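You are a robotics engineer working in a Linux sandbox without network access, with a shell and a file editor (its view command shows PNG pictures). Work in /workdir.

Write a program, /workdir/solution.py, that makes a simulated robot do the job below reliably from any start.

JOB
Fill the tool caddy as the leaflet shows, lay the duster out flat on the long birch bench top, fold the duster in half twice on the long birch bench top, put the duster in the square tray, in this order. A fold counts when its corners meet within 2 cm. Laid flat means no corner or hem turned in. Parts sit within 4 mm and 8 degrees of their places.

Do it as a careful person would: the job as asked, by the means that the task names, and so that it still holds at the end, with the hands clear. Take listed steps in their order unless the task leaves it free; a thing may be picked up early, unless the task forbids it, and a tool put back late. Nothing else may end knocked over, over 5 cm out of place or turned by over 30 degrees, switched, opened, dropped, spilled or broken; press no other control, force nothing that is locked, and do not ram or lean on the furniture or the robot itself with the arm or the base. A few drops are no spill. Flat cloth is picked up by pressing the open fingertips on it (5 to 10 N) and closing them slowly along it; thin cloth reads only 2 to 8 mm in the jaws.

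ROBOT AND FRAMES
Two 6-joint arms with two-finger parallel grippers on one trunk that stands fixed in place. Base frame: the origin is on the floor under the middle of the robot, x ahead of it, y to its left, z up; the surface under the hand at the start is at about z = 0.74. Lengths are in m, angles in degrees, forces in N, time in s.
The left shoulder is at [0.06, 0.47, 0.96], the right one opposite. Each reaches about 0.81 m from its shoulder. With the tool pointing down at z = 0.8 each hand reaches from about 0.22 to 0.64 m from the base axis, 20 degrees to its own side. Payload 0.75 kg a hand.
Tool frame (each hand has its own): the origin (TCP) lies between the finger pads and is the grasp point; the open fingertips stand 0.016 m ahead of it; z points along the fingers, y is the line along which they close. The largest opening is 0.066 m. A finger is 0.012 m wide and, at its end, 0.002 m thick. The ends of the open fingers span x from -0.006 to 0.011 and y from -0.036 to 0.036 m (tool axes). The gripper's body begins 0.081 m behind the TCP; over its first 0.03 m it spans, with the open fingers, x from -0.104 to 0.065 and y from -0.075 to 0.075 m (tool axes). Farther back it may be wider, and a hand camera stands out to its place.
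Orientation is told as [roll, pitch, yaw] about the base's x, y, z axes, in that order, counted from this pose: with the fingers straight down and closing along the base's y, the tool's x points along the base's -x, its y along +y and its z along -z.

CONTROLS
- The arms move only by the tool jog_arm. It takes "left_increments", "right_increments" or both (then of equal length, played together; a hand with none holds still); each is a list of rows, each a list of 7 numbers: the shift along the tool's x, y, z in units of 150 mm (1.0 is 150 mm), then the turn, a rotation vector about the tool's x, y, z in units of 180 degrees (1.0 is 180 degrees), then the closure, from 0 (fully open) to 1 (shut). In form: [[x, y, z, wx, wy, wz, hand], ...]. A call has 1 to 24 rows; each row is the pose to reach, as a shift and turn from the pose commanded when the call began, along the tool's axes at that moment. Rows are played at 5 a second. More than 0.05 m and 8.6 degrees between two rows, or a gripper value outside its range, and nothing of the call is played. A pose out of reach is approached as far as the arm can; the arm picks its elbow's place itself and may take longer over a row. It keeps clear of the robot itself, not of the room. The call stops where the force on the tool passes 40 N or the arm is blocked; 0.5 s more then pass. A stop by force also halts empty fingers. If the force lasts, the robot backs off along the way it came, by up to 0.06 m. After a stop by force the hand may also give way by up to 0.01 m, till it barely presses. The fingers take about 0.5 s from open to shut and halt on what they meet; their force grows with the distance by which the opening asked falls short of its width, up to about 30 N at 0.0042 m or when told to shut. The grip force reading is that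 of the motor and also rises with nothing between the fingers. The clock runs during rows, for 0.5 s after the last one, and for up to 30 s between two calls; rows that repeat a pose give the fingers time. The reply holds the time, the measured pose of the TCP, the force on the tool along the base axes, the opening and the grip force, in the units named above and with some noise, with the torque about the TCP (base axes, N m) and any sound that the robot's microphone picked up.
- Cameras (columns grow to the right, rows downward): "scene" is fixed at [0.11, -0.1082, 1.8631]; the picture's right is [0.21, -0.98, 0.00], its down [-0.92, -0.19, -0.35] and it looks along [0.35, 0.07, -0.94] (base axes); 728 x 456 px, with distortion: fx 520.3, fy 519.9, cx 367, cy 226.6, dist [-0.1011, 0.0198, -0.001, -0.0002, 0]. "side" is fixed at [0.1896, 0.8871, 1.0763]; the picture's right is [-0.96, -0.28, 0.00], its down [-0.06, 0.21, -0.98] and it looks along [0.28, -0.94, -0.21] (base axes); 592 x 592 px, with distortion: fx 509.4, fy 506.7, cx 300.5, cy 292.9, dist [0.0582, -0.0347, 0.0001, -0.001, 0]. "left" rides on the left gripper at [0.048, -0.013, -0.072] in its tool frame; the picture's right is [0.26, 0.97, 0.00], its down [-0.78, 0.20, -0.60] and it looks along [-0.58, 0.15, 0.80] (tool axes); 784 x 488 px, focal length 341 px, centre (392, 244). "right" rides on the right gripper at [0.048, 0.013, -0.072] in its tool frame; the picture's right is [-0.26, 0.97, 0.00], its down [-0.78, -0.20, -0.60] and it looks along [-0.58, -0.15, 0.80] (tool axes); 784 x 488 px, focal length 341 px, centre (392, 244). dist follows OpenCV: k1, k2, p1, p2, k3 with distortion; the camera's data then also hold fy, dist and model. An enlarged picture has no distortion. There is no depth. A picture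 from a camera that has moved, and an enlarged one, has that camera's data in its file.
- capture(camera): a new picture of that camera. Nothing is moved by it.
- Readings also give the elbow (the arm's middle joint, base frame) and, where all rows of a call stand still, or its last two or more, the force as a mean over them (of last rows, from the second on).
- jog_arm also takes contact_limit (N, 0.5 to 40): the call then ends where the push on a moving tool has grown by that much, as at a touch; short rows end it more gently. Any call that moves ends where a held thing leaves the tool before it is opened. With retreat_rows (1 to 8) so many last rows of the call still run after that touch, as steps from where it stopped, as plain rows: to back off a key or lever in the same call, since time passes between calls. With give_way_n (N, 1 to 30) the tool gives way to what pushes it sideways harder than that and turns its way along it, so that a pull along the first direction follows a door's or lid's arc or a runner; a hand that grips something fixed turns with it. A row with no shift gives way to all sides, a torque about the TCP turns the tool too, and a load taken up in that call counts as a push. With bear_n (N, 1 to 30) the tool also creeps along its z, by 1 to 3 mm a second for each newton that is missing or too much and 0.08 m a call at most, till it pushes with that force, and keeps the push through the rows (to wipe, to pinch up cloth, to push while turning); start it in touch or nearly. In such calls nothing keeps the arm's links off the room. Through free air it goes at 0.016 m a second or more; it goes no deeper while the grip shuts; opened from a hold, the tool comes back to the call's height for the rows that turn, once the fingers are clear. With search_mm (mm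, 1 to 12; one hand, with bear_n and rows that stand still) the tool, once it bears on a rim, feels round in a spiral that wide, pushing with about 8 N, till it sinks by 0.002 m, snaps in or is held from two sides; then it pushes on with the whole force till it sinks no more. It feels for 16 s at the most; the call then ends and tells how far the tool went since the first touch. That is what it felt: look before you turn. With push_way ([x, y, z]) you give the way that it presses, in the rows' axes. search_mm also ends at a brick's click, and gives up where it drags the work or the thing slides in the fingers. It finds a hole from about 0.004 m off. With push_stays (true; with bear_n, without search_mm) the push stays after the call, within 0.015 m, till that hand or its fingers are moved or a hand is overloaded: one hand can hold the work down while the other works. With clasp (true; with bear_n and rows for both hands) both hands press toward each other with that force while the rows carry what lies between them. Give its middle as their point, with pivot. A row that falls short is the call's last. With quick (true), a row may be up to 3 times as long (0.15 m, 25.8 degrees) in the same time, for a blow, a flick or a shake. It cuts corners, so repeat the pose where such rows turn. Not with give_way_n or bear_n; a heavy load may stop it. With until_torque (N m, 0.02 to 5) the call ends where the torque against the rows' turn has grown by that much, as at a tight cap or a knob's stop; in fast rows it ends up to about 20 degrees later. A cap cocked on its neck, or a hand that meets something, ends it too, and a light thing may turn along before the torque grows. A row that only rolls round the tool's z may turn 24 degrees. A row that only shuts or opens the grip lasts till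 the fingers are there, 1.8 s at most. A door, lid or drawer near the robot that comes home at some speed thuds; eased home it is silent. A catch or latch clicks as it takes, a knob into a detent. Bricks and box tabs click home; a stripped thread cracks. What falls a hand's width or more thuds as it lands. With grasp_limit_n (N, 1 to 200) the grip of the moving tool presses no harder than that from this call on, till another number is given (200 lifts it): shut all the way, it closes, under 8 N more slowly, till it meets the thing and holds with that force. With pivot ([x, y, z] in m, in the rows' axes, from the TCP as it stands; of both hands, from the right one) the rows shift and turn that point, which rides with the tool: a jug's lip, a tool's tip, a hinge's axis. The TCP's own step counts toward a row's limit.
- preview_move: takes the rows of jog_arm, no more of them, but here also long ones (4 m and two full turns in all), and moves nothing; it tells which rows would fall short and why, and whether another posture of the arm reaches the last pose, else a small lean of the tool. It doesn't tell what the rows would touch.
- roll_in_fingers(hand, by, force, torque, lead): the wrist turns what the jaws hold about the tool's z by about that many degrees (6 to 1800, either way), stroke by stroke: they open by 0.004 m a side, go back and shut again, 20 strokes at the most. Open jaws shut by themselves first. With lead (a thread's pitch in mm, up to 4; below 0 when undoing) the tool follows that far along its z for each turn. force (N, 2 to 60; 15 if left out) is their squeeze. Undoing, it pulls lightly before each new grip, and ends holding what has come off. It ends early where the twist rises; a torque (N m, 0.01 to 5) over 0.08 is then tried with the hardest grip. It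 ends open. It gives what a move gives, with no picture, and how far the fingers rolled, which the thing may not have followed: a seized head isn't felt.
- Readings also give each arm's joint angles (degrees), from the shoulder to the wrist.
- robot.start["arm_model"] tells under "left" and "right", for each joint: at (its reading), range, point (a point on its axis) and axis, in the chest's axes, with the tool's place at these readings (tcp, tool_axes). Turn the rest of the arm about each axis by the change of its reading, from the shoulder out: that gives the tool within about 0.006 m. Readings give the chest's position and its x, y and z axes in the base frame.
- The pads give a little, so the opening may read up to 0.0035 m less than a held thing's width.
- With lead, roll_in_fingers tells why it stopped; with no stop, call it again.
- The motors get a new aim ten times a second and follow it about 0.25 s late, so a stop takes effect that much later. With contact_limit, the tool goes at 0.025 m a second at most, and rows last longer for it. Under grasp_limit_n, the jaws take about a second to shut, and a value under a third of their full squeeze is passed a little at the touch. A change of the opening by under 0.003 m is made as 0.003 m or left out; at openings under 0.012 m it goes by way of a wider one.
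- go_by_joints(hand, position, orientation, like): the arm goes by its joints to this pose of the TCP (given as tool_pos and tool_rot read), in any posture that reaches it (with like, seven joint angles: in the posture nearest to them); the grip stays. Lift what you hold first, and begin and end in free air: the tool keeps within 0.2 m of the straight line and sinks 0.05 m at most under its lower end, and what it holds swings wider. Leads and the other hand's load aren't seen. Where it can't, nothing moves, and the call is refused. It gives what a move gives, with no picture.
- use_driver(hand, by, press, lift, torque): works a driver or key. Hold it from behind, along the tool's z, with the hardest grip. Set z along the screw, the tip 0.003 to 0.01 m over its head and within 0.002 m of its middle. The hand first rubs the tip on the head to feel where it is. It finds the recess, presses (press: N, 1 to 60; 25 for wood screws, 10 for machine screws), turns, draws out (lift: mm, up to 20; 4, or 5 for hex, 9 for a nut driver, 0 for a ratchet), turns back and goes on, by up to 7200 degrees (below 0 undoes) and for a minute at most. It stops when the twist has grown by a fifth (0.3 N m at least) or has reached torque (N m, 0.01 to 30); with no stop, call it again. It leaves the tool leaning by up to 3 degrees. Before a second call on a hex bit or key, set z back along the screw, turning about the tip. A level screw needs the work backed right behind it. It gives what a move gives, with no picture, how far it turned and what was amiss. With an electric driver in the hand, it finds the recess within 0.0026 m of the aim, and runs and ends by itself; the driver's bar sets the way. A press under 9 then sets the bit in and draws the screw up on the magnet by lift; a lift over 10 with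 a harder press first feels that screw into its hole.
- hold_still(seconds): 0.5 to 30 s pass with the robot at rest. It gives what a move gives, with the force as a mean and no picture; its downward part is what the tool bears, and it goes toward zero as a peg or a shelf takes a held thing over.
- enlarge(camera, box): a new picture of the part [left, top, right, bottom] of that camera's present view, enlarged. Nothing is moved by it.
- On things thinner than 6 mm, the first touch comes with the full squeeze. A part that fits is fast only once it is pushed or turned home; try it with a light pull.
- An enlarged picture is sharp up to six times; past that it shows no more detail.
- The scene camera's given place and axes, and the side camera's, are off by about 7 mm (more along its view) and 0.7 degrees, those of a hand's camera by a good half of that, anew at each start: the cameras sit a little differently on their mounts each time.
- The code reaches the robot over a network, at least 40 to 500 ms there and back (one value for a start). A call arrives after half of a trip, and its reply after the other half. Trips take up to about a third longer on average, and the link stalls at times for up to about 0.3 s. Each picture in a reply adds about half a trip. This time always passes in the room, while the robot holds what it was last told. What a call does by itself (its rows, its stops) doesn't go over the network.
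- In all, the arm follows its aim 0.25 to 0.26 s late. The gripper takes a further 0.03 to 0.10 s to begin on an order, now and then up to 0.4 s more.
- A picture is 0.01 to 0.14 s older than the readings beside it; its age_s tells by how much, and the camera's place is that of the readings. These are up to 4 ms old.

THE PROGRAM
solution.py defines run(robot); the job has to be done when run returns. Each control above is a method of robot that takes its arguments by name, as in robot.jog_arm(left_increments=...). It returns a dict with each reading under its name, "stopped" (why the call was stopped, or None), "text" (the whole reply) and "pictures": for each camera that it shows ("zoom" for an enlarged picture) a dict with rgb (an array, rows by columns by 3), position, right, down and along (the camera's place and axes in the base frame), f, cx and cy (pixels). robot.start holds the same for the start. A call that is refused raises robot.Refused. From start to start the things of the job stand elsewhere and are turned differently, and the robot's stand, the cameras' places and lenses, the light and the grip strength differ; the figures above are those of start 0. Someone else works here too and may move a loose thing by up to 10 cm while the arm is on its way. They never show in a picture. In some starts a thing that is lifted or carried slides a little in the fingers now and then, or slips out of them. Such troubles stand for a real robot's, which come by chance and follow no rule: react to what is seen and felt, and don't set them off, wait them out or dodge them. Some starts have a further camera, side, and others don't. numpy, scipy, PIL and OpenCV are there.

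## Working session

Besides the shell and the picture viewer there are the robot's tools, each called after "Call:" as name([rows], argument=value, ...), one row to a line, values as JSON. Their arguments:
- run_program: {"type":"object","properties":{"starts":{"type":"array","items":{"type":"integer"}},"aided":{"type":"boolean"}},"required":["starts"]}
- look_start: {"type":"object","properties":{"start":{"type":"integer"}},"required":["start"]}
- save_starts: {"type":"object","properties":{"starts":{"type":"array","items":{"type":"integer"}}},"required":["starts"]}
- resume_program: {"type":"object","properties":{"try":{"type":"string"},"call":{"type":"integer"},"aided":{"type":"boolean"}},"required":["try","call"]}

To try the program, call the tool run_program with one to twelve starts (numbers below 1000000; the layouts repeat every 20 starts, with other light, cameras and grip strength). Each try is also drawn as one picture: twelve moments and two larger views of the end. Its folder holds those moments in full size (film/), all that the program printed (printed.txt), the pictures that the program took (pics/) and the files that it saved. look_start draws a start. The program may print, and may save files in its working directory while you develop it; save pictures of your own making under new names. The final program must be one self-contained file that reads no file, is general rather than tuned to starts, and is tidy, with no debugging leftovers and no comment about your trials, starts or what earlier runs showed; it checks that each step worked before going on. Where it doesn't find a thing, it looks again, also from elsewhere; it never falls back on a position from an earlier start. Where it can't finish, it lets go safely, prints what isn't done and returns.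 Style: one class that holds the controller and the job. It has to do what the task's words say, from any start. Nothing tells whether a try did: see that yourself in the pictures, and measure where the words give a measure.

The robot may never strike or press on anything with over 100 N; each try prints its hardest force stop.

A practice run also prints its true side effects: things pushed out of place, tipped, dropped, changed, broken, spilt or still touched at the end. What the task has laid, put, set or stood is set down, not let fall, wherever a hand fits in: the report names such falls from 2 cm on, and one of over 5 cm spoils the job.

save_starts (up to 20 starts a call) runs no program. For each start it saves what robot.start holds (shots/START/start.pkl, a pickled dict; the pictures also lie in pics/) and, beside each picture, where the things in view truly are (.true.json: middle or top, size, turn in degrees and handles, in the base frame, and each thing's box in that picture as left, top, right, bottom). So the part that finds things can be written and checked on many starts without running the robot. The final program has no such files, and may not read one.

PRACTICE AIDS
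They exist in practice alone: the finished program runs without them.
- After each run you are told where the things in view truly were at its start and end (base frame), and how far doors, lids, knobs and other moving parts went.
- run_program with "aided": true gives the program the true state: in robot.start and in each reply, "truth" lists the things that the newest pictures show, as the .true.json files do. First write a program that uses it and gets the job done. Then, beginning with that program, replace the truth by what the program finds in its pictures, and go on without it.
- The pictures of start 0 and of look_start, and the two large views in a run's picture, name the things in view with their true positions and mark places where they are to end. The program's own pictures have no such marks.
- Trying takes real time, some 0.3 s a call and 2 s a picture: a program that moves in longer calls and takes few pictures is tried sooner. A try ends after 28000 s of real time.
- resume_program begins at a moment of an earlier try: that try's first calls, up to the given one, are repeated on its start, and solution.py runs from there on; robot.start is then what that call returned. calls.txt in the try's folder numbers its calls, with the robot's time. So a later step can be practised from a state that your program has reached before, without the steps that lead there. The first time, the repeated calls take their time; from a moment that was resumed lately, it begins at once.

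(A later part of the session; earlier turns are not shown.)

```bash
cd /workdir && wc -l parts/*.py && cat parts/50_cloth_moves.py
```

```text
   232 parts/00_head.py
   273 parts/10_motion.py
   293 parts/20_camera.py
   102 parts/30_parts.py
   215 parts/40_caddy.py
   358 parts/50_cloth_moves.py
   139 parts/60_flatten.py
   179 parts/70_fold.py
    71 parts/80_work.py
  1862 total

    # ---- Seeing and handling cloth ----

    def choose_ground(self):
        """Fix the near left corner of the square between board and tray on which the duster is laid."""
        board = carry(self.board, CORNERS * BOARD / 2)
        spare = board[:, 1].min() - carry(self.tray, CORNERS * TRAY / 2)[:, 1].max() - DUSTER
        self.origin = np.array([max(board[:, 0].min() - 0.01, STAND[0] + 0.09),
                                board[:, 1].min() - np.clip(spare / 2, 0.01, 0.025), BENCH])

    def spot(self, ahead, across, height=0.0):
        """A point over the duster's square, counted from its near left corner."""
        return self.origin + (ahead, -across, height)

    def find_cloth(self, middle, reach, cell):
        """A view of the whole duster, a grid on the bench, its shades, and which of it is duster."""
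        for _ in range(5):
            low, high = middle[:2] - reach, middle[:2] + reach
            view = self.look_down(low, high)
            grid = ground(low, high, BENCH + 0.003, cell)
            colours = np.nan_to_num(sample(view.shades, project(view, grid)))
            blue = colours[..., 1]
            yellow = np.median(blue[(blue < -0.1) & (blue > -0.5)]) - blue
            labels, _ = ndimage.label(ndimage.binary_opening(yellow > 0.17, iterations=2))
            sizes = np.bincount(labels[(labels > 0) & (yellow > 0.45)], minlength=1)
            mask = ndimage.binary_fill_holes(labels == sizes.argmax())
            if sizes.max() * cell ** 2 < 0.002:
                middle, reach = self.spot(0.25, 0.15), (0.4, 0.7)
            elif mask.sum() > mask[3:-3, 3:-3].sum() or np.max(reach) > 0.5:
                middle, reach = grid[mask].mean(0), 0.33
            else:
                return view, grid, colours, mask
        raise RuntimeError("the duster was not found")

    def see_cloth(self, middle=None, reach=0.3):
        """The duster's outline as seen from above, with its tips and its corners from the near left on."""
        self.park(*set(HANDS) - set(self.pleats))
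        cell = 0.001
        view, grid, colours, mask = self.find_cloth(self.spot(0.19, 0.19) if middle is None else middle, reach, cell)
        contour = max(cv2.findContours(np.uint8(mask), cv2.RETR_EXTERNAL, cv2.CHAIN_APPROX_NONE)[0],
                      key=len)[:, 0, ::-1]
        core = ndimage.binary_erosion(mask, iterations=4)
        cloth = Record(view=view, outline=grid[tuple(contour.T)], inside=grid[core], light=colours[core, 2],
                       middle=grid[mask].mean(0), share=mask.sum() * (cell / DUSTER) ** 2,
                       yaw=((cv2.minAreaRect(np.float32(contour))[2] + 45) % 90 - 45) * DEGREE)
        cover = cv2.filter2D(np.float32(mask), -1, annulus(0, 0.025, cell))[tuple(contour.T)]
        cover = ndimage.gaussian_filter1d(cover, 2, mode="wrap")
        peaks = (cover == ndimage.minimum_filter1d(cover, 41, mode="wrap")) & (cover < 0.45)
        cloth.tips = [self.describe_tip(cloth, index) for index in np.flatnonzero(peaks)]
        self.find_corners(cloth)
        return cloth

    def describe_tip(self, cloth, index):
        """A point of the outline, the way into the cloth, and how much it looks like a bare corner."""
        point = cloth.outline[index]
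        ways = [[unit(np.subtract(*cloth.outline.take(index + way * np.array(arc), 0, mode="wrap")))
                 for way in (-1, 1)] for arc in ((22, 4), (75, 25))]
        angle, broad = (np.degrees(np.arccos(np.clip(before @ after, -1, 1))) for before, after in ways)
        near = np.argsort(length(cloth.inside - point))[:400]
        square = max(np.exp(-((angle - 91) / 14) ** 2), 0.7 * np.exp(-((broad - 91) / 14) ** 2))
        return Record(point=point, index=index, angle=angle,
                      inward=unit(unit(cloth.inside[near].mean(0) - point) + sum(ways[0])),
                      trust=square * min(1.0, 0.04 / cloth.light[near].std()))

    def find_corners(self, cloth):
        """Where the duster's sides would meet, where its outline ends toward there, and the gaps between."""
        axes, corners, ends = turn(cloth.yaw * UP), [], []
        for signs in CORNERS:
            points = cloth.outline @ axes * signs
            near = length(points - points[points.sum(1).argmax()]) < 0.05
            corners.append(at_height(axes @ (points[near].max(0) * signs), BENCH))
            outward = cloth.outline @ turn(np.clip(cloth.yaw, -0.2, 0.2) * UP) @ signs
            ends.append(at_height(cloth.outline[outward > outward.max() - 0.002].mean(0), BENCH))
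        cloth.corners, cloth.ends = np.array(corners), np.array(ends)
        cloth.gaps = length((cloth.outline - cloth.corners[:, None])[..., :2]).min(1)
        cloth.sides = length(np.roll(cloth.corners, -1, 0) - cloth.corners)

    def fingertip(self, hand):
        return carry(self.pose(hand), FINGERTIP * UP)

    def outward(self, hand, point):
        return heading(point - self.links[hand].shoulder)

    def plan_pinch(self, hand, grip, along, other=None, either_way=False):
        """A pinch of a pleat with about the heading `along`, clear of all else; None if there is no room."""
        outward, point = self.outward(hand, grip.point), at_height(grip.point, BENCH)
        options = [(abs(lean) + 0.03 * swerve ** 2 + 12 * (1 - np.cos(along + (swerve + flip) * DEGREE - outward))
                    + (0 if either_way else flip / 4), along + (swerve + flip) * DEGREE, lean * DEGREE, swerve * DEGREE)
                   for swerve, flip, lean in product(range(-grip.leeway, grip.leeway + 1, 15), (0, 180),
                                                     range(-35, 36, 7))]
        points = self.gripper(grip.width)
        for _, yaw, lean, swerve in sorted(options):
            axes = pointing(yaw, lean)
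            axes = turn(np.cross(UP, axes[:, 1]) * (axes[:, 1] @ grip.dip)) @ axes
            pose = frame(point - FINGERTIP * axes[:, 2], axes)
            if self.slack(hand, pose, shifted(pose, 0.05 * UP)) > 0.03:
                outside = carry(pose, points)
                if self.clearance(outside, berth=grip.berth) > 0.002 and (
                        other is None or length(outside[:, None] - other.outside).min() > 0.04):
                    return Record(hand=hand, point=point, pose=pose, outside=outside, width=grip.width,
                                  trust=grip.trust, along=along, yaw=outward + wrapped(yaw - outward),
                                  sweep=at_height(axes[:, 1], 0) * (axes[:, 1] @ grip.still) * grip.width / 2,
                                  swerve=swerve, tilt=np.zeros(3))
        return None

    def plan_pair(self, left, right, insets=(0.0,)):
        """Pinches for both hands with their pleats in line, moved inward by the first insets that give room."""
        along, plans = unit(right.point - left.point), [None]
        for hand, grip in zip(HANDS, (left, right)):
            options = (self.plan_pinch(hand, grip._replace(point=grip.point - SIDE[hand] * inset * along),
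                                       heading(along), plans[-1]) for inset in insets)
            plans.append(next(filter(None, options), None))
            if plans[-1] is None:
                return None
        return plans[1:]

    def tip_grip(self, tip):
        """A deep grip just inside a tip."""
        depth = min(0.0125 / np.sin(tip.angle * DEGREE / 2 + 0.01), 0.024) + 0.005 * min(self.misses, 2)
        return Grip(tip.point + depth * tip.inward, 0.036, 75, tip.trust, berth=0.012)

    def hem_grip(self, cloth, corner, toward, trust=0.0, inset=0.016):
        """A shallow grip of the hem that runs from a corner toward a point."""
        along = unit(at_height(toward - corner, 0))
        inward = unit(np.cross(UP, along) * (np.cross(UP, along) @ (cloth.middle - corner)))
        point = cloth.outline[length(cloth.outline - corner - inset * along + 0.006 * inward).argmin()]
        return Grip(point + (0.004 + 0.004 * min(self.misses, 2)) * inward, 0.028, 30, trust, -2 * DEGREE * inward)

    def pressing(self, hand, pose, force):
        """The joint angles to command so that the fingertips press straight down at a pose."""
        joints = self.inverse(hand, pose)
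        sinks = np.array([carry(pose, FINGERTIP * UP)[2] - carry(self.forward(hand, joints + 0.001 * step),
                                                                 FINGERTIP * UP)[2] for step in np.eye(6)])
        return joints + JOINT_GIVE * force * sinks / 0.001

    def pinch(self, *plans, again=True):
        """Take the cloth with one or both hands, if need be `again`; tells whether all took it."""
        self.pleats.update({plan.hand: plan for plan in plans})
        self.park(*set(HANDS) - set(self.pleats))
        for plan in plans:
            self.closure[plan.hand] = 1 - plan.width / FULL_OPENING
        self.move({plan.hand: self.route(plan.hand, shifted(plan.pose, 0.05 * UP), 0.87) for plan in plans})
        self.gather(plans)
        if empty := [plan for plan in plans if again and not self.has_cloth(plan.hand)]:
            self.move({plan.hand: shifted(plan.pose, 0.035 * UP) for plan in empty}, stride=0.015)
            self.set_opening([plan.hand for plan in empty], empty[0].width + 0.006)
            self.gather(empty)
        taken = all(map(self.has_cloth, self.pleats))
        self.misses = 0 if taken else self.misses + 1
        return taken

    def gather(self, plans, force=4):
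        """Press the open fingertips on the cloth and close them along it."""
        self.move({plan.hand: shifted(plan.pose, 0.012 * UP) for plan in plans}, stride=0.015)
        lows, courses, closings = {}, {}, {}
        for plan in plans:
            hand = plan.hand
            self.trim(hand, FINGERTIP * UP, plan.point, 0.0015, 2)
            lows[hand] = shifted(self.pose(hand), UP * (BENCH - self.fingertip(hand)[2]))
            touch, press = self.inverse(hand, lows[hand]), self.pressing(hand, lows[hand], force)
            lows[hand] = shifted(lows[hand], plan.sweep)
            swept = self.pressing(hand, lows[hand], force)
            courses[hand] = [*np.linspace(self.joints(hand), touch, 3)[1:], *np.linspace(touch, press, 4), press,
                             *np.linspace(press, swept, 9), swept, swept]
            closings[hand] = np.r_[[self.closure[hand]] * 8, np.linspace(self.closure[hand], 1, 9), 1]
        if self.play(courses, closings, grasp_limit_n=25):
            self.play({hand: course[-3:] for hand, course in courses.items()})
        self.move({hand: shifted(low, 0.006 * UP) for hand, low in lows.items()}, stride=0.005)
        self.pinched(*plans)

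    def smooth(self, pin, outward):
        """Pin the cloth with one fingertip while the other one strokes it outward; tells if there was room."""
        hands = sorted(HANDS, key=lambda hand: length(pin - self.links[hand].shoulder))
        plans = (self.plan_pinch(hand, Grip(pin + outward * width / 2, width, leeway, 0.0, -2.5 * DEGREE * outward),
                                 heading(outward) + np.pi / 2, either_way=True)
                 for leeway, width, hand in product((15, 45), (0.066, 0.054), hands))
        plan = next(filter(None, plans), None)
        if plan:
            widths = np.linspace(0.004, plan.width, 10)
            outward = at_height(plan.pose[:3, 1], 0) * np.sign(plan.pose[:3, 1] @ outward)
            self.rub(plan.hand, [shifted(plan.pose, outward * (width - plan.width) / 2) for width in widths], widths)
        return plan is not None

    def slide(self, cloth, shift, swing=0.0):
        """Press both fingertips on the duster near its leading edge, and draw and turn it on the bench."""
        way = unit(shift)
        point = cloth.middle + way * (((cloth.outline - cloth.middle) @ way).max() - 0.045)
        hands = sorted(HANDS, key=lambda hand: length(point - self.links[hand].shoulder))
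        plans = (self.plan_pinch(hand, Grip(point, 0.06, 30), heading(way), either_way=True) for hand in hands)
        plan = next(filter(None, plans), None)
        if plan:
            hand, lever = plan.hand, plan.pose[:3, 3] - at_height(cloth.middle, BENCH)
            poses = [frame(plan.pose[:3, 3] + part * shift + turn(part * swing * UP) @ lever - lever,
                           turn(part * swing * UP) @ plan.pose[:3, :3])
                     for part in np.linspace(0, 1, 4 + int(length(shift) / 0.008))]
            self.rub(hand, poses, [plan.width] * len(poses))

    def rub(self, hand, poses, widths):
        """Press the fingertips lightly on the cloth, take them through poses and openings, and lift them."""
        self.park(*set(HANDS) - {hand})
        self.closure[hand] = 1 - widths[0] / FULL_OPENING
        self.move({hand: self.route(hand, shifted(poses[0], 0.05 * UP), 0.85) + [shifted(poses[0], 0.015 * UP)]})
        rows = [self.pressing(hand, pose, 2) for pose in poses]
        self.play({hand: [*np.linspace(self.joints(hand), rows[0], 6)[1:], *rows, rows[-1]]},
                  {hand: 1 - np.r_[[widths[0]] * 5, widths, widths[-1]] / FULL_OPENING})
        self.move({hand: self.eased(hand, shifted(self.pose(hand), 0.05 * UP))}, stride=0.015)

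    def has_cloth(self, hand):
        return 0.0005 < self.opening(hand) < 0.016

    def holding_pose(self, hand, point):
        """The tool pose with the fingertips at a point and the pleat about as wanted."""
        outward, pleat = self.outward(hand, point), self.pleats[hand]
        axes = turn(pleat.tilt) @ pointing(np.clip(pleat.yaw, outward - 2.3, outward + 2.3))
        return self.eased(hand, frame(point - FINGERTIP * axes[:, 2], axes), FINGERTIP, 0.06)

    def lead_cloth(self, paths, stride=0.025):
        """Take fingertips through points; tells whether the hands still have the cloth."""
        paths = {hand: list(path) for hand, path in paths.items()}
        for _ in range(3):
            if not all(map(self.has_cloth, paths)):
                return False
            if not self.move({hand: [self.holding_pose(hand, point) for point in path]
                              for hand, path in paths.items()}, stride):
                break
            hand, path = next(iter(paths.items()))
            here = self.fingertip(hand)
            legs = [length(here - a) + length(here - b) - length(a - b) for a, b in zip(path, path[1:])]
            done = 1 + int(np.argmin(legs)) if legs and min(legs) < 0.01 else 0
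            paths = {hand: path[done:] for hand, path in paths.items()}
        return all(map(self.has_cloth, paths))

    def let_go(self):
        """Open the hands that are at the cloth and lift them; what still hangs is laid down first."""
        if not self.pleats:
            return
        holding = [hand for hand in self.pleats if self.has_cloth(hand)]
        if len(holding) == 1 and self.fingertip(holding[0])[2] > BENCH + 0.045:
            self.park(*set(self.pleats) - set(holding))
            height = self.fingertip(holding[0])[2] - BENCH
            self.lead_cloth({holding[0]: [self.spot(0.2, 0.14, max(height, 0.15)), self.spot(0.04, 0.06, 0.012)]})
            self.pleats = {holding[0]: self.pleats[holding[0]]}
        if not self.misses:
            self.released = [Record(point=at_height(self.fingertip(hand), BENCH), trust=self.pleats[hand].trust)
                             for hand in holding]
        self.set_opening(self.pleats, 0.024, 3)
        self.move({hand: [self.eased(hand, shifted(self.pose(hand), height * UP)) for height in (0.012, 0.07)]
                   for hand in self.pleats})
        self.pleats = {}

    def drag_out(self, plan):
        """Let the duster hang from one tip and lay it out behind that tip."""
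        if self.pinch(plan) and self.lead_cloth({"right": [self.fingertip("right") + 0.15 * UP]}):
            plan.yaw = wrapped(plan.yaw - plan.along - 50 * DEGREE) + 15 * DEGREE
            self.lead_cloth({"right": [self.spot(*point) for point in (
                (0.24, 0.28, 0.44), (0.42, 0.35, 0.44), (0.42, 0.33, 0.39),
                (0.3, 0.235, 0.3), (0.07, 0.075, 0.06), (0.02, 0.04, 0.012))]}, 0.031)
        self.let_go()

    def lead_pair(self, paths, span):
        """Take the hands, `span` apart, through the same points (ahead, height) or each through its own."""
        paths = np.broadcast_to(paths, (2, *np.shape(paths)[-2:]))
        widths = np.sqrt(np.maximum(span ** 2 - length(paths[0] - paths[1]) ** 2, min(span, 0.2) ** 2))
        return self.lead_cloth({hand: [self.spot(ahead, (DUSTER + SIDE[hand] * width) / 2, height)
                                       for (ahead, height), width in zip(path, widths)]
                                for hand, path in zip(HANDS, paths)})

    def hoist(self, left, right):
        """Lift the pinched duster clear of the bench and draw it taut; tells how far apart the hands are."""
        apart = self.fingertip("right") - self.fingertip("left")
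        span = min(length(apart) - 0.01, 0.265)
        middle = (self.fingertip("right") + self.fingertip("left")) / 2
        swing = wrapped(-np.pi / 2 - heading(apart))
        steps = 1 + int(abs(swing) / 0.5)
        for step in range(steps + 1):
            centre = middle + step / steps * (self.spot(0.12, DUSTER / 2) - middle)
            centre[2] = BENCH + 0.14 + 0.2 * step / steps
            half = span / 2 * turn(swing * step / steps * UP) @ unit(at_height(apart, 0))
            for plan in (left, right):
                plan.yaw += swing / steps * (step > 0)
            self.lead_cloth({hand: [centre + SIDE[hand] * half] for hand in HANDS}, 0.031)
        for span in np.linspace(min(span + 0.012, 0.265), 0.266, 2 + int((0.255 - span) / 0.014)):
            self.lead_pair([(0.12, 0.34)], span)
            apart = length(self.fingertip("left") - self.fingertip("right"))
            if span - apart > 0.007:
                return apart
        return span

    def far_hem(self, cloth):
        """The middle of the duster's far hem, the way along it to the right, and the way beyond it."""
        along = unit(cloth.ends[2] - cloth.ends[3])
        return cloth.ends[2:].mean(0), along, np.cross(UP, along)

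    def grip_depths(self, cloth):
        """How far the left and the right hand's fingertips are from the far hem."""
        middle, _, onward = self.far_hem(cloth)
        return np.array([(middle - self.fingertip(hand)) @ onward for hand in HANDS])

    def far_hem_is_whole(self, cloth):
        tips = [self.describe_tip(cloth, length(cloth.outline - end).argmin()) for end in cloth.ends[2:]]
        return 0.255 < length(cloth.ends[2] - cloth.ends[3]) < 0.31 and self.crookedness(cloth, *tips) < 0.02

    def spread(self, plans):
        """Hold the duster by two points and lay it down, square and taut, by drawing it toward the robot."""
        if self.pinch(*plans):
            span = self.hoist(*plans)
            shoulder = self.links["left"].shoulder - self.origin
            far = min(0.36, self.board[0, 3] + 0.235 - self.origin[0],
                      shoulder[0] + np.sqrt(REACH ** 2 - (shoulder[1] + (DUSTER - span) / 2) ** 2))
            end = max(far - 0.335, -0.025)
            if self.lead_pair([(far - 0.06, 0.345), (far, 0.31), (far - 0.05, 0.255), (far - 0.135, 0.195),
                               (end + 0.025, 0.05), (end, 0.01)], span):
                cloth = self.see_cloth()
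                depths = self.grip_depths(cloth)
                self.say('hems', (DUSTER - depths) * 1000, round(cloth.yaw / DEGREE), round(span, 3), self.far_hem_is_whole(cloth))
                if self.far_hem_is_whole(cloth) and 0.13 < depths.min() < 0.235:
                    return self.fetch(span, depths)
        self.let_go()

    def reach_of_far_hem(self, cloth, spare):
        """How far ahead the far hem may lie for the left hand to get at its corner with some reach to spare."""
        shoulder = self.links["left"].shoulder
        square = (PINCH_REACH - spare) ** 2 - (shoulder[1] - cloth.ends[3, 1] + 0.016) ** 2
        return np.clip(shoulder[0] + np.sqrt(max(square, 0.0)) - self.origin[0], 0.145 - 2 * spare, 0.19 - spare)

    def draw_near(self, span, depths, spare=0.0, goal=0.18):
        """Lift the held hem until the far one has slid within reach; gives the duster as it is seen then."""
        excess = np.minimum(depths - goal - 0.01, 0.1)
        for _ in range(4):
            if not self.lead_pair([[(-0.01 - min(more, 0.0), np.clip(more / 0.7, 0.012, 0.23))]
                                   for more in excess], span):
                return None
            cloth = self.see_cloth()
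            misses = cloth.ends[:1:-1, 0] - self.origin[0] - self.reach_of_far_hem(cloth, spare)
            self.say('draw', excess * 1000, misses * 1000)
            if (misses < (0.005, 0.013)).all():
                break
            excess += 0.85 * misses
        return cloth

    def fetch(self, span, depths):
        """Draw the far hem within reach by the held one, and lay that one down in a loose fold."""
        if cloth := self.draw_near(span, depths, 0.015):
            limit = cloth.ends[2:, 0].min() - self.origin[0] - 0.08
            self.lead_pair([[(ahead + min(0.7 * height * out, max(0.0, limit - ahead)), 0.012 + 0.7 * height * up)
                             for out, up in ((0, 1), (0.5, 0.75), (1, 0.05))]
                            for ahead, _, height in (self.fingertip(hand) - self.origin for hand in HANDS)], span)
        self.let_go()
        self.released = [Record(point=end, trust=0.0) for end in self.see_cloth().ends[:2]]

    def take_near_hem(self, plans, again=True):
        """Pinch the near corners and hold them square; tells how far apart they are, or None."""
        if not self.pinch(*plans, again=again):
            return None
        apart = plans[1].point - plans[0].point
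        for plan in plans:
            plan.yaw += wrapped(-np.pi / 2 - heading(apart))
        return min(length(apart), 0.268)
```

```bash
cd /workdir && cat parts/60_flatten.py parts/70_fold.py parts/80_work.py
```

```text
    # ---- Laying the duster flat ----

    def crookedness(self, cloth, left, right):
        """How far the nearer part of the outline strays from the line between two tips."""
        across = np.cross(UP, unit(right.point - left.point))
        offsets = np.roll((cloth.outline - left.point) @ across, -left.index)
        arcs = np.split(offsets, [(right.index - left.index) % len(offsets)])
        return min(np.abs(arc).max() for arc in arcs)

    def recall_tips(self, cloth):
        """A tip that was just held is as likely a corner as before; the one that trailed last is one."""
        for tip in cloth.tips:
            away = min((length(tip.point - grip.point) for grip in self.released), default=1.0)
            tip.fresh = away > 0.06
        for grip in self.released:
            near = [tip for tip in cloth.tips if length(tip.point - grip.point) < 0.06]
            if near:
                tip = min(near, key=lambda tip: tip.angle)
                tip.trust = max(grip.trust * (1.0 if tip.angle < 105 else 0.5), tip.trust * (cloth.share > 0.8))
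        if self.released and cloth.tips:
            first, last = self.released[0].point, self.released[-1].point
            along = unit(last - first)
            tail = max(cloth.tips, key=lambda tip: length(tip.point - first - along * (along @ (tip.point - first))))
            tail.trust = max(tail.trust, 0.75 * np.exp(-(max(0.0, tail.angle - 100) / 20) ** 2))

    def edge_grips(self, cloth):
        """Pairs of tips with a straight piece of hem between them, each with its merit."""
        for left, right in permutations(cloth.tips, 2):
            span = length(left.point - right.point)
            if 0.17 < span < 0.32 and (left.fresh or right.fresh):
                crooked = self.crookedness(cloth, left, right)
                merit = (0.4 + 1.1 * left.trust + 0.9 * right.trust + 8 * min(0.0, span - 0.27)
                         + 0.7 * (span > (0.255 if left.fresh and right.fresh else 0.284))
                         - min(max(0.0, crooked - 0.012) / 0.03, 1.0))
                yield Record(merit=merit, grips=[self.hem_grip(cloth, tip.point, other.point, tip.trust)
                                                 for tip, other in ((left, right), (right, left))])

    def kite_grips(self, cloth):
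        """The head of a duster that was drawn out by a corner, and a point on its broader flank."""
        for head in cloth.tips:
            rays = cloth.outline - head.point
            tail = rays[length(rays).argmax()]
            if length(tail) > 0.335 and head.angle < 100 and len(self.released) == 1:
                flanks = np.flatnonzero(np.abs(length(rays) - 0.27) < 0.005)
                widths = rays[flanks] @ np.cross(UP, unit(tail))
                flank = self.describe_tip(cloth, flanks[np.abs(widths).argmax()])
                head.trust, flank.trust = max(head.trust, min(0.9, (length(tail) - 0.33) / 0.07)), 0.0
                yield Record(merit=0.3 + 1.3 * head.trust + 12 * min(widths.max(), -widths.min(), 0.035),
                             grips=[self.tip_grip(head), self.tip_grip(flank)])

    def near_grips(self, cloth):
        trusts = [max((tip.trust for tip in cloth.tips if length(tip.point - corner) < 0.03), default=0.0)
                  for corner in cloth.corners]
        return [self.hem_grip(cloth, cloth.corners[own], cloth.corners[1 - own], trusts[own]) for own in (0, 1)]

    def open_further(self, cloth, daring):
        """Choose the most promising way to lay the duster out anew, and do it."""
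        self.recall_tips(cloth)
        ways = [Record(merit=tip.trust + 2 * length(tip.point - cloth.middle) - max(tip.angle, 70) / 200
                       + 0.4 * tip.fresh - 2 * max(0.0, cloth.share - 0.55), grips=[self.tip_grip(tip)],
                       along=heading(tip.inward)) for tip in cloth.tips]
        ways += [Record(merit=-2.0, grips=[Grip(point, 0.036, 90)], along=0.0)
                 for point in cloth.inside[self.chance.integers(len(cloth.inside), size=12)]]
        if cloth.share > 0.3:
            ways += self.edge_grips(cloth)
        if cloth.share > 0.36:
            ways += self.kite_grips(cloth)
        near = cloth.share > 0.5 and self.plan_pair(*self.near_grips(cloth), INSETS)
        if near:
            ways.append(Record(merit=2.5 * cloth.share - 1.2, grips=self.near_grips(cloth)))
        for way in ways:
            way.merit += daring * self.chance.normal()
        while ways:
            way = ways.pop(np.argmax([way.merit for way in ways]))
            if not way.grips:
                self.say('FETCH', round(way.merit, 1))
                span = self.take_near_hem(near)
                return self.fetch(span, self.grip_depths(cloth)) if span else self.let_go()
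            if len(way.grips) == 1:
                if plan := self.plan_pinch("right", way.grips[0], way.along, either_way=True):
                    self.say('DRAG', round(way.merit, 1), round(plan.trust, 1))
                    return self.drag_out(plan)
            elif plans := self.plan_pair(*way.grips, INSETS):
                self.say('SPREAD', round(way.merit, 1), *[round(plan.trust, 1) for plan in plans])
                return self.spread(plans)
            elif near and length([grip.point for grip in way.grips] - cloth.ends[:1:-1]).max() < 0.04:
                ways.append(Record(merit=way.merit - (0.3 if cloth.share > 0.8 else 1.0), grips=[]))

    def strokes(self, cloth):
        """Strokes (name, pin, way) for the hems and corners that may be turned in, the likeliest first."""
        pairs = [(1, 2), (0, 3), (0, 0), (1, 1), (2, 2), (3, 3), (2, 1), (3, 0), (1, 0), (0, 1), (2, 3), (3, 2)]
        for own, other in pairs:
            corner, side = cloth.corners[own], cloth.corners[own] - cloth.corners[other]
            if own == other and cloth.gaps[own] > 0.009:
                outward = turn(cloth.yaw * UP) @ unit(CORNERS[own])
                yield (own, other), corner - min(2 * cloth.gaps[own] + 0.015, 0.06) * outward, outward
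            elif own != other and length(side) < 0.286:
                outward, inward = unit(side), unit(cloth.middle - corner)
                aside = unit(inward - outward * (outward @ inward))
                yield (own, other), corner - 0.045 * outward + 0.018 * aside, outward

    def stroke_out(self, cloth):
        """Smooth a nearly flat duster for as long as that helps; gives it as it is seen then."""
        done, fruitless = [], 0
        while fruitless < 3 and cloth.share > 0.75 and cloth.sides.min() > 0.22 and cloth.sides.max() < 0.31:
            stroke = next((stroke for stroke in self.strokes(cloth) if stroke[0] not in done), None)
            if stroke is None:
                break
            done.append(stroke[0])
            if self.smooth(*stroke[1:]):
                self.say('SMOOTH', *stroke[0])
                before, cloth = cloth, self.see_cloth()
                gain = max((cloth.sides - before.sides).max(), (before.gaps - cloth.gaps).max())
                fruitless = (fruitless + 1) * (gain < 0.004)
        return cloth

    def is_flat(self, cloth, leeway=0.0):
        return (cloth.share > 0.93 - 3 * leeway and cloth.sides.min() > 0.28 - leeway
                and cloth.gaps.max() < 0.014 + leeway)

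    def flatten(self):
        """Lay the duster out and smooth it until it is flat; gives it as it is seen then."""
        best, stale = 0.0, 0
        for lays in range(MOST_LAYS):
            self.find_tray()
            cloth = self.see_cloth()
            self.mark(f'it{self.n}')
            short = self.origin[0] - cloth.corners[:2, 0].min()
            if cloth.share > 0.75 and short > 0.012:
                self.say('SLIDE', round(short * 1000))
                self.slide(cloth, np.array([short + 0.012, 0, 0]))
                cloth = self.see_cloth()
            cloth = self.stroke_out(cloth)
            if self.is_flat(cloth, 0.001 * max(0, lays - 8)):
                return cloth
            best, stale = max(best, cloth.share), (stale + 1) * (cloth.share < best + 0.02)
            self.open_further(cloth, min(0.05 + 0.05 * stale, 0.4))
        raise RuntimeError("the duster did not come out flat")

    # ---- Folding the duster and putting it away ----

    def edge_grip(self, cloth, corner, toward, inset, lip, width, dip, still=0.5):
        """A grip of the edge from a corner toward a point, with the outer fingertip `lip` beyond it."""
        along = unit(at_height(toward - corner, 0))
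        inward = unit(np.cross(UP, along) * (np.cross(UP, along) @ (cloth.middle - corner)))
        point = cloth.outline[length(cloth.outline - corner - inset * along + 0.006 * inward).argmin()]
        width += 0.003 * min(self.misses, 2)
        return Grip(point + (width / 2 - lip) * inward, width, 0, 0.0, -dip * DEGREE * inward, still * inward, 0.0)

    def room(self, cloth):
        """How far the duster stays from the board on its left and from the tray on its right."""
        return [((np.abs(carry(np.linalg.inv(pose), cloth.outline)[:, :2]) - size[:2] / 2).max(1)).min()
                for pose, size in ((self.board, BOARD), (self.tray, TRAY))]

    def arrange(self, cloth, need):
        """Slide the duster square and clear of the board, with the room it needs before the tray."""
        for _ in range(3):
            left, right = self.room(cloth)
            shift = (left - max(0.004, min((left + right) / 2, left + right - need - 0.005))) * np.array([0, 1, 0])
            shift[0] = max(0.0, self.origin[0] - cloth.corners[:2, 0].min())
            self.say('room', round(left * 1000), round(right * 1000), shift * 1000, round(cloth.yaw / DEGREE))
            if min(left, right - need) > 0 and shift[0] < 0.025 and abs(cloth.yaw) < 8 * DEGREE or length(shift) < 0.005:
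                break
            self.slide(cloth, shift + 0.005 * unit(shift), -cloth.yaw)
            cloth = self.see_cloth()
        return cloth

    def extent(self, cloth, way, places):
        """How far a straight edge of the partly hidden duster lies along a way, level with some places."""
        across = np.cross(way, UP)
        bands = np.round((cloth.outline - cloth.middle) @ across / 0.005) * 0.005
        levels, edge = np.array([(band, (cloth.outline[bands == band] @ way).max())
                                 for band in np.unique(bands)]).T
        shown = edge > np.percentile(edge, 90) - 0.022
        line = least_squares(lambda line: np.r_[(np.polyval(line, levels) - edge)[shown], 0.04 * line[0]],
                             [0, np.percentile(edge, 80)], loss="cauchy", f_scale=0.002).x
        return np.polyval(line, (places - cloth.middle) @ across)

    def hem_insets(self, cloth, corners, aside=0.0):
        """How far inside some corners the dark line of an upper layer's edge shows, less `aside` at the sides."""
        half = np.ptp(cloth.outline, axis=0)[:2] / 2 + 0.02
        low, high = cloth.middle[:2] - half, cloth.middle[:2] + half
        view, grid = self.look_down(low, high), ground(low, high, BENCH + 0.003, 0.0008)
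        light = np.nan_to_num(sample(view.shades, project(view, grid))) @ (1 / 6, -1 / 3, 1)
        xx, xy, yy = (4 * ndimage.gaussian_filter(light, 2, order) for order in ((2, 0), (1, 1), (0, 2)))
        ridge = (xx + yy) / 2 + np.hypot((xx - yy) / 2, xy)
        lines = grid[(ridge > 0.03) & (ridge > 0.75 * ndimage.maximum_filter(ridge, 5))]
        insets = ((cloth.corners[corners] - lines[:, None]) @ turn(cloth.yaw * UP) * CORNERS[corners])[..., :2]
        return ((insets - (0, aside)).min(-1) * (insets.max(-1) < 0.04)).max(0, initial=0.0)

    def take_for_folding(self, cloth, inset):
        """Pinch the near hem and draw the far one within reach.

        Gives the duster as it is seen then, the hands' span, and how much cloth lies beyond each grip.
        """
        grips = [self.edge_grip(cloth, *cloth.ends[pair], inset, 0.007, 0.028, 2) for pair in ([0, 1], [1, 0])]
        pairs = (self.plan_pair(*(grip._replace(leeway=leeway) for grip, leeway in zip(grips, leeways)))
                 for leeways in ((0, 0), (15, 0), (0, 15), (15, 15), (30, 30)))
        plans = next(filter(None, pairs), None)
        sides, goal = length(cloth.ends[:2] - cloth.ends[:1:-1]), self.reach_of_far_hem(cloth, 0.0)
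        self.say('hem sides', sides * 1000, ((cloth.ends - self.origin)[:, :2] * [1000, -1000]).round().astype(int).tolist()); self.meet('flat')
        span = plans and self.take_near_hem(plans, again=False)
        if span and self.lead_cloth({plan.hand: [plan.point + (-0.008, 0, 0.012)] for plan in plans}):
            depths = self.grip_depths(self.see_cloth())
            self.say('hems', (sides - depths) * 1000)
            if (sides - depths).max() < 0.024 and (cloth := self.draw_near(span, depths, goal=goal)):
                return cloth, span, sides - depths
        return None

    def lay_on_far_hem(self, cloth, span, hems):
        """Bring the held hem close to the far one, then as much farther as puts the fold in the middle."""
        middle, along, onward = self.far_hem(cloth)
        for plan in self.pleats.values():
            plan.yaw += heading(onward) - 2 * plan.swerve
        aims = middle + np.outer([-span / 2 - STAGGER, span / 2 - STAGGER], along) - np.outer(hems + 0.025, onward)
        path = [height * UP - short * onward
                for short, height in ((0.115, 0.11), (0.07, 0.095), (0.03, 0.05), (0.0, 0.016))]
        if not self.lead_cloth({hand: aim + path for hand, aim in zip(HANDS, aims)}, 0.015):
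            return False
        held = self.see_cloth()
        far = middle @ onward + np.clip(self.extent(held, onward, aims) - middle @ onward, -0.005, 0.012)
        under = far + self.extent(held, -onward, aims)
        spare = (under - DUSTER / 2) * (np.abs(under - DUSTER / 2) < 0.035)
        advances = np.clip((0.022, 0.018) + 0.8 * spare + 0.65 * spare.mean(), 0.0, 0.044)
        self.say('under', under * 1000, 'drift', (far - middle @ onward) * 1000, 'adv', advances * 1000)
        laid = self.lead_cloth({hand: [aim + advance * onward + height * UP for height in (0.014, 0.009)]
                                for hand, aim, advance in zip(HANDS, aims, advances)}, 0.012)
        self.tails('fold1'); self.under(far, onward, aims)
        return laid

    def smooth_strip(self, cloth, corners):
        """Stroke the upper layer out over some of the strip's far corners."""
        for own in corners:
            inward = unit(cloth.corners[5 - own] - cloth.corners[own])
            back = unit(cloth.corners[3 - own] - cloth.corners[own])
            self.smooth(cloth.corners[own] + 0.056 * back + 0.036 * inward, -back); self.meet('s')
            self.smooth(cloth.corners[own] + 0.038 * back + 0.038 * inward, -unit(back + inward)); self.meet('s')

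    def fold_away(self, cloth):
        """Take the near hem, draw the far half within reach, and lay the hem on the far one."""
        taken = self.take_for_folding(self.arrange(cloth, 0.003), 0.036)
        laid = taken and self.lay_on_far_hem(*taken)
        self.let_go()
        if laid:
            cloth = self.see_cloth(); self.meet('raw1'); self.detail(cloth, 'raw1')
            self.smooth_strip(cloth, (3, 2))
            cloth = self.see_cloth(); self.meet('pre1'); self.detail(cloth, 'pre1')
            self.smooth_strip(cloth, [own for own, inset in zip((3, 2), self.hem_insets(cloth, [3, 2], 0.004))
                                      if inset > 0.012 or cloth.gaps[own] > 0.009])

    def lay_on_left_end(self, cloth, strip, inset):
        """Bring the held end close to the left one, then as much farther as puts the fold in the middle."""
        plan, onward = self.pleats["right"], unit(strip[1] - strip[0])
        left_end = cloth.corners[3] + inset * np.cross(UP, onward)
        hem = length(strip[1] - strip[0]) - (left_end - self.fingertip("right")) @ onward
        self.say('hem', round(hem * 1000), round(length(strip[1] - strip[0]) * 1000))
        aim = left_end - ((hem + 0.032) / 2 + 0.016) * onward
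        self.lead_cloth({"right": [aim - short * onward + height * UP for short, height in (
            (0.17, 0.04), (0.13, 0.085), (0.09, 0.095))]}, 0.015)
        for short, height, tilt in ((0.05, 0.08, 20), (0.018, 0.045, 30), (0.0, 0.018, 30)):
            plan.tilt = tilt * DEGREE * np.cross(UP, onward)
            if not self.lead_cloth({"right": [aim - short * onward + height * UP]}, 0.015):
                return False
        under = left_end @ onward + self.extent(self.see_cloth(), -onward, aim)
        spare = under - DUSTER / 2
        advance = np.clip(0.015 + 1.5 * spare * (abs(spare) < 0.03), 0.006, 0.04)
        self.say('under', round(under * 1000), 'adv', round(advance * 1000))
        laid = self.lead_cloth({"right": [aim + advance * onward + 0.014 * UP]}, 0.012)
        self.tails('fold2'); self.under(left_end @ onward, onward, aim)
        return laid

    def smooth_packet(self, cloth):
        """Stroke the upper layers out over the packet's left edge and its open corner."""
        onward = unit(cloth.corners[3] - cloth.corners[2])
        inward = np.cross(UP, onward)
        self.smooth(cloth.corners[[0, 3]].mean(0) - 0.06 * onward, onward); self.meet('s')
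        self.smooth(cloth.corners[3] - 0.04 * onward + 0.04 * inward, unit(onward - inward))

    def fold_across(self, cloth, inset=0.065):
        """Take the middle of the strip's right end and lay it on the left end."""
        cloth = self.arrange(cloth, 0.018)
        onward = unit(cloth.corners[3] - cloth.corners[2])
        grip = self.edge_grip(cloth, cloth.corners[2], cloth.corners[1], inset, 0.004, 0.04, 3.5)
        plan = self.plan_pinch("right", grip, heading(onward) + np.pi / 2, either_way=True)
        laid = (plan and self.pinch(plan, again=False) and self.opening("right") < 0.006
                and self.lead_cloth({"right": [plan.point - 0.008 * onward + 0.012 * UP]})
                and self.lay_on_left_end(self.see_cloth(), cloth.corners[2:], inset))
        self.let_go()
        if laid:
            cloth = self.see_cloth(); self.meet('raw2'); self.detail(cloth, 'raw2')
            self.smooth_packet(cloth)
            cloth = self.see_cloth(); self.meet('pre2'); self.detail(cloth, 'pre2')
            if self.hem_insets(cloth, [3])[0] > 0.014 or cloth.gaps[3] > 0.009:
                self.smooth_packet(cloth)

    def overhang(self, cloth):
        """The shift that would bring the duster clear of the tray's walls."""
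        points = carry(np.linalg.inv(self.tray), cloth.outline)
        shift = np.maximum(0, -0.104 - points.min(0)) - np.maximum(0, points.max(0) - 0.104)
        return self.tray[:3, :3] @ at_height(shift, 0)

    def put_away(self, cloth):
        """Take the packet by its closed corner, where the folds tie all layers, and draw it into the tray."""
        if 0 < length(shift := self.overhang(cloth)) < 0.04:
            return self.slide(cloth, shift + 0.015 * unit(shift))
        outward = unit(cloth.corners[1] - cloth.corners[3])
        grip = Grip(cloth.corners[1] - (0.022 + 0.002 * min(self.misses, 2)) * outward, 0.06, 0)
        plan = self.plan_pinch("right", grip, heading(outward), either_way=True)
        if plan and self.pinch(plan, again=False):
            self.meet('held')
            self.lead_cloth({"right": [self.fingertip("right") + 0.015 * outward + 0.05 * UP]}, 0.02)
            yaw, floor = plan.yaw - heading(outward), shifted(self.tray, UP * (BENCH - self.tray[2, 3]))
            for facing, path in (((0, -1, 0), [(0, 0.15, 0.06), (0.03, 0.04, 0.06)]),
                                 ((-1, -1, 0), [(-0.02, -0.02, 0.05), (-0.064, -0.064, 0.02)])):
                plan.yaw += wrapped(yaw + heading(floor[:3, :3] @ facing) - plan.yaw)
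                self.lead_cloth({"right": carry(floor, path)}, 0.022)
        self.let_go()

    # ---- The job ----

    def is_strip(self, cloth, leeway):
        """Whether the duster is folded once, with both layers reaching into its far corners."""
        ends, sides = cloth.sides[1::2], cloth.sides[::2]
        self.say('strip', cloth.sides * 1000, cloth.gaps * 1000, self.hem_insets(cloth, [3, 2]) * 1000)
        return (abs(cloth.share - 0.485) < 0.03 + 3 * leeway and np.abs(sides - 0.296).max() < 0.013 + leeway
                and np.abs(ends - 0.148).max() < 0.0055 + leeway
                and (cloth.gaps < np.array([0.02, 0.02, 0.009, 0.009]) + leeway).all()
                and self.hem_insets(cloth, [3, 2], 0.004).max() < 0.012 + 1.5 * leeway)

    def is_packet(self, cloth, leeway):
        """Whether the duster is folded twice, with all layers reaching into its far left corner."""
        self.say('packet', cloth.sides * 1000, cloth.gaps * 1000, self.hem_insets(cloth, [3]) * 1000)
        return (abs(cloth.share - 0.25) < 0.035 + 2 * leeway and np.abs(cloth.sides - 0.1495).max() < 0.0075 + leeway
                and (cloth.gaps < np.array([0.02, 0.025, 0.02, 0.009]) + leeway).all()
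                and self.hem_insets(cloth, [3])[0] < 0.014 + 1.5 * leeway)

    def is_stowed(self, cloth, leeway):
        return length(self.overhang(cloth)) < 0.005 and self.is_packet(cloth, leeway + 0.001)

    def advance(self, cloth, step, ready, done, leeway):
        """Do a step, and again while it leaves the duster as it was; gives the duster if it is done."""
        for _ in range(4):
            self.find_tray()
            step(cloth)
            cloth = self.see_cloth(self.tray[:3, 3] if step == self.put_away else None)
            self.meet(step.__name__); self.detail(cloth, step.__name__); self.mark(f'g{self.n}')
            if done(cloth, leeway):
                self.say('PASS', step.__name__)
                return cloth
            if not ready(cloth, leeway + 0.003) or step == self.put_away and not self.overhang(cloth).any():
                break
        self.say('FAIL', step.__name__)
        if cloth.share < 0.33:  # Of a packet's corners, only the open one is a corner of the duster.
            self.released = [Record(point=corner, trust=0.0) for corner in cloth.corners[:3]]
        return None

    def do_duster(self):
        """Take the duster from stage to stage; where one is spoiled, begin again by laying it flat."""
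        stages = ((self.fold_away, self.is_flat, self.is_strip), (self.fold_across, self.is_strip, self.is_packet),
                  (self.put_away, self.is_packet, self.is_stowed))
        for leeway in LEEWAYS:
            self.undone = STEPS[1:]
            cloth = self.flatten(); self.mark(f'flat{self.n}')
            for stage in stages:
                self.undone = self.undone[1:]
                if not (cloth := self.advance(cloth, *stage, leeway)):
                    break
            else:
                return
        raise RuntimeError("the folds did not come out true")

    def work(self):
        try:
            self.prepare()
            self.fill_caddy(); self.mark('caddy')
            self.do_duster()
            self.fill_caddy()
            self.undone = []
        except (RuntimeError, self.robot.Refused) as trouble:
            print(f"Stopped: {trouble}. Not done: {', '.join(self.undone)}."); self.say('TROUBLE', repr(trouble))
            self.let_go()
        else:
            print("The caddy is filled, and the duster lies folded twice in the tray.")
        self.park(*HANDS)


def run(robot):
    Job(robot).work()
```

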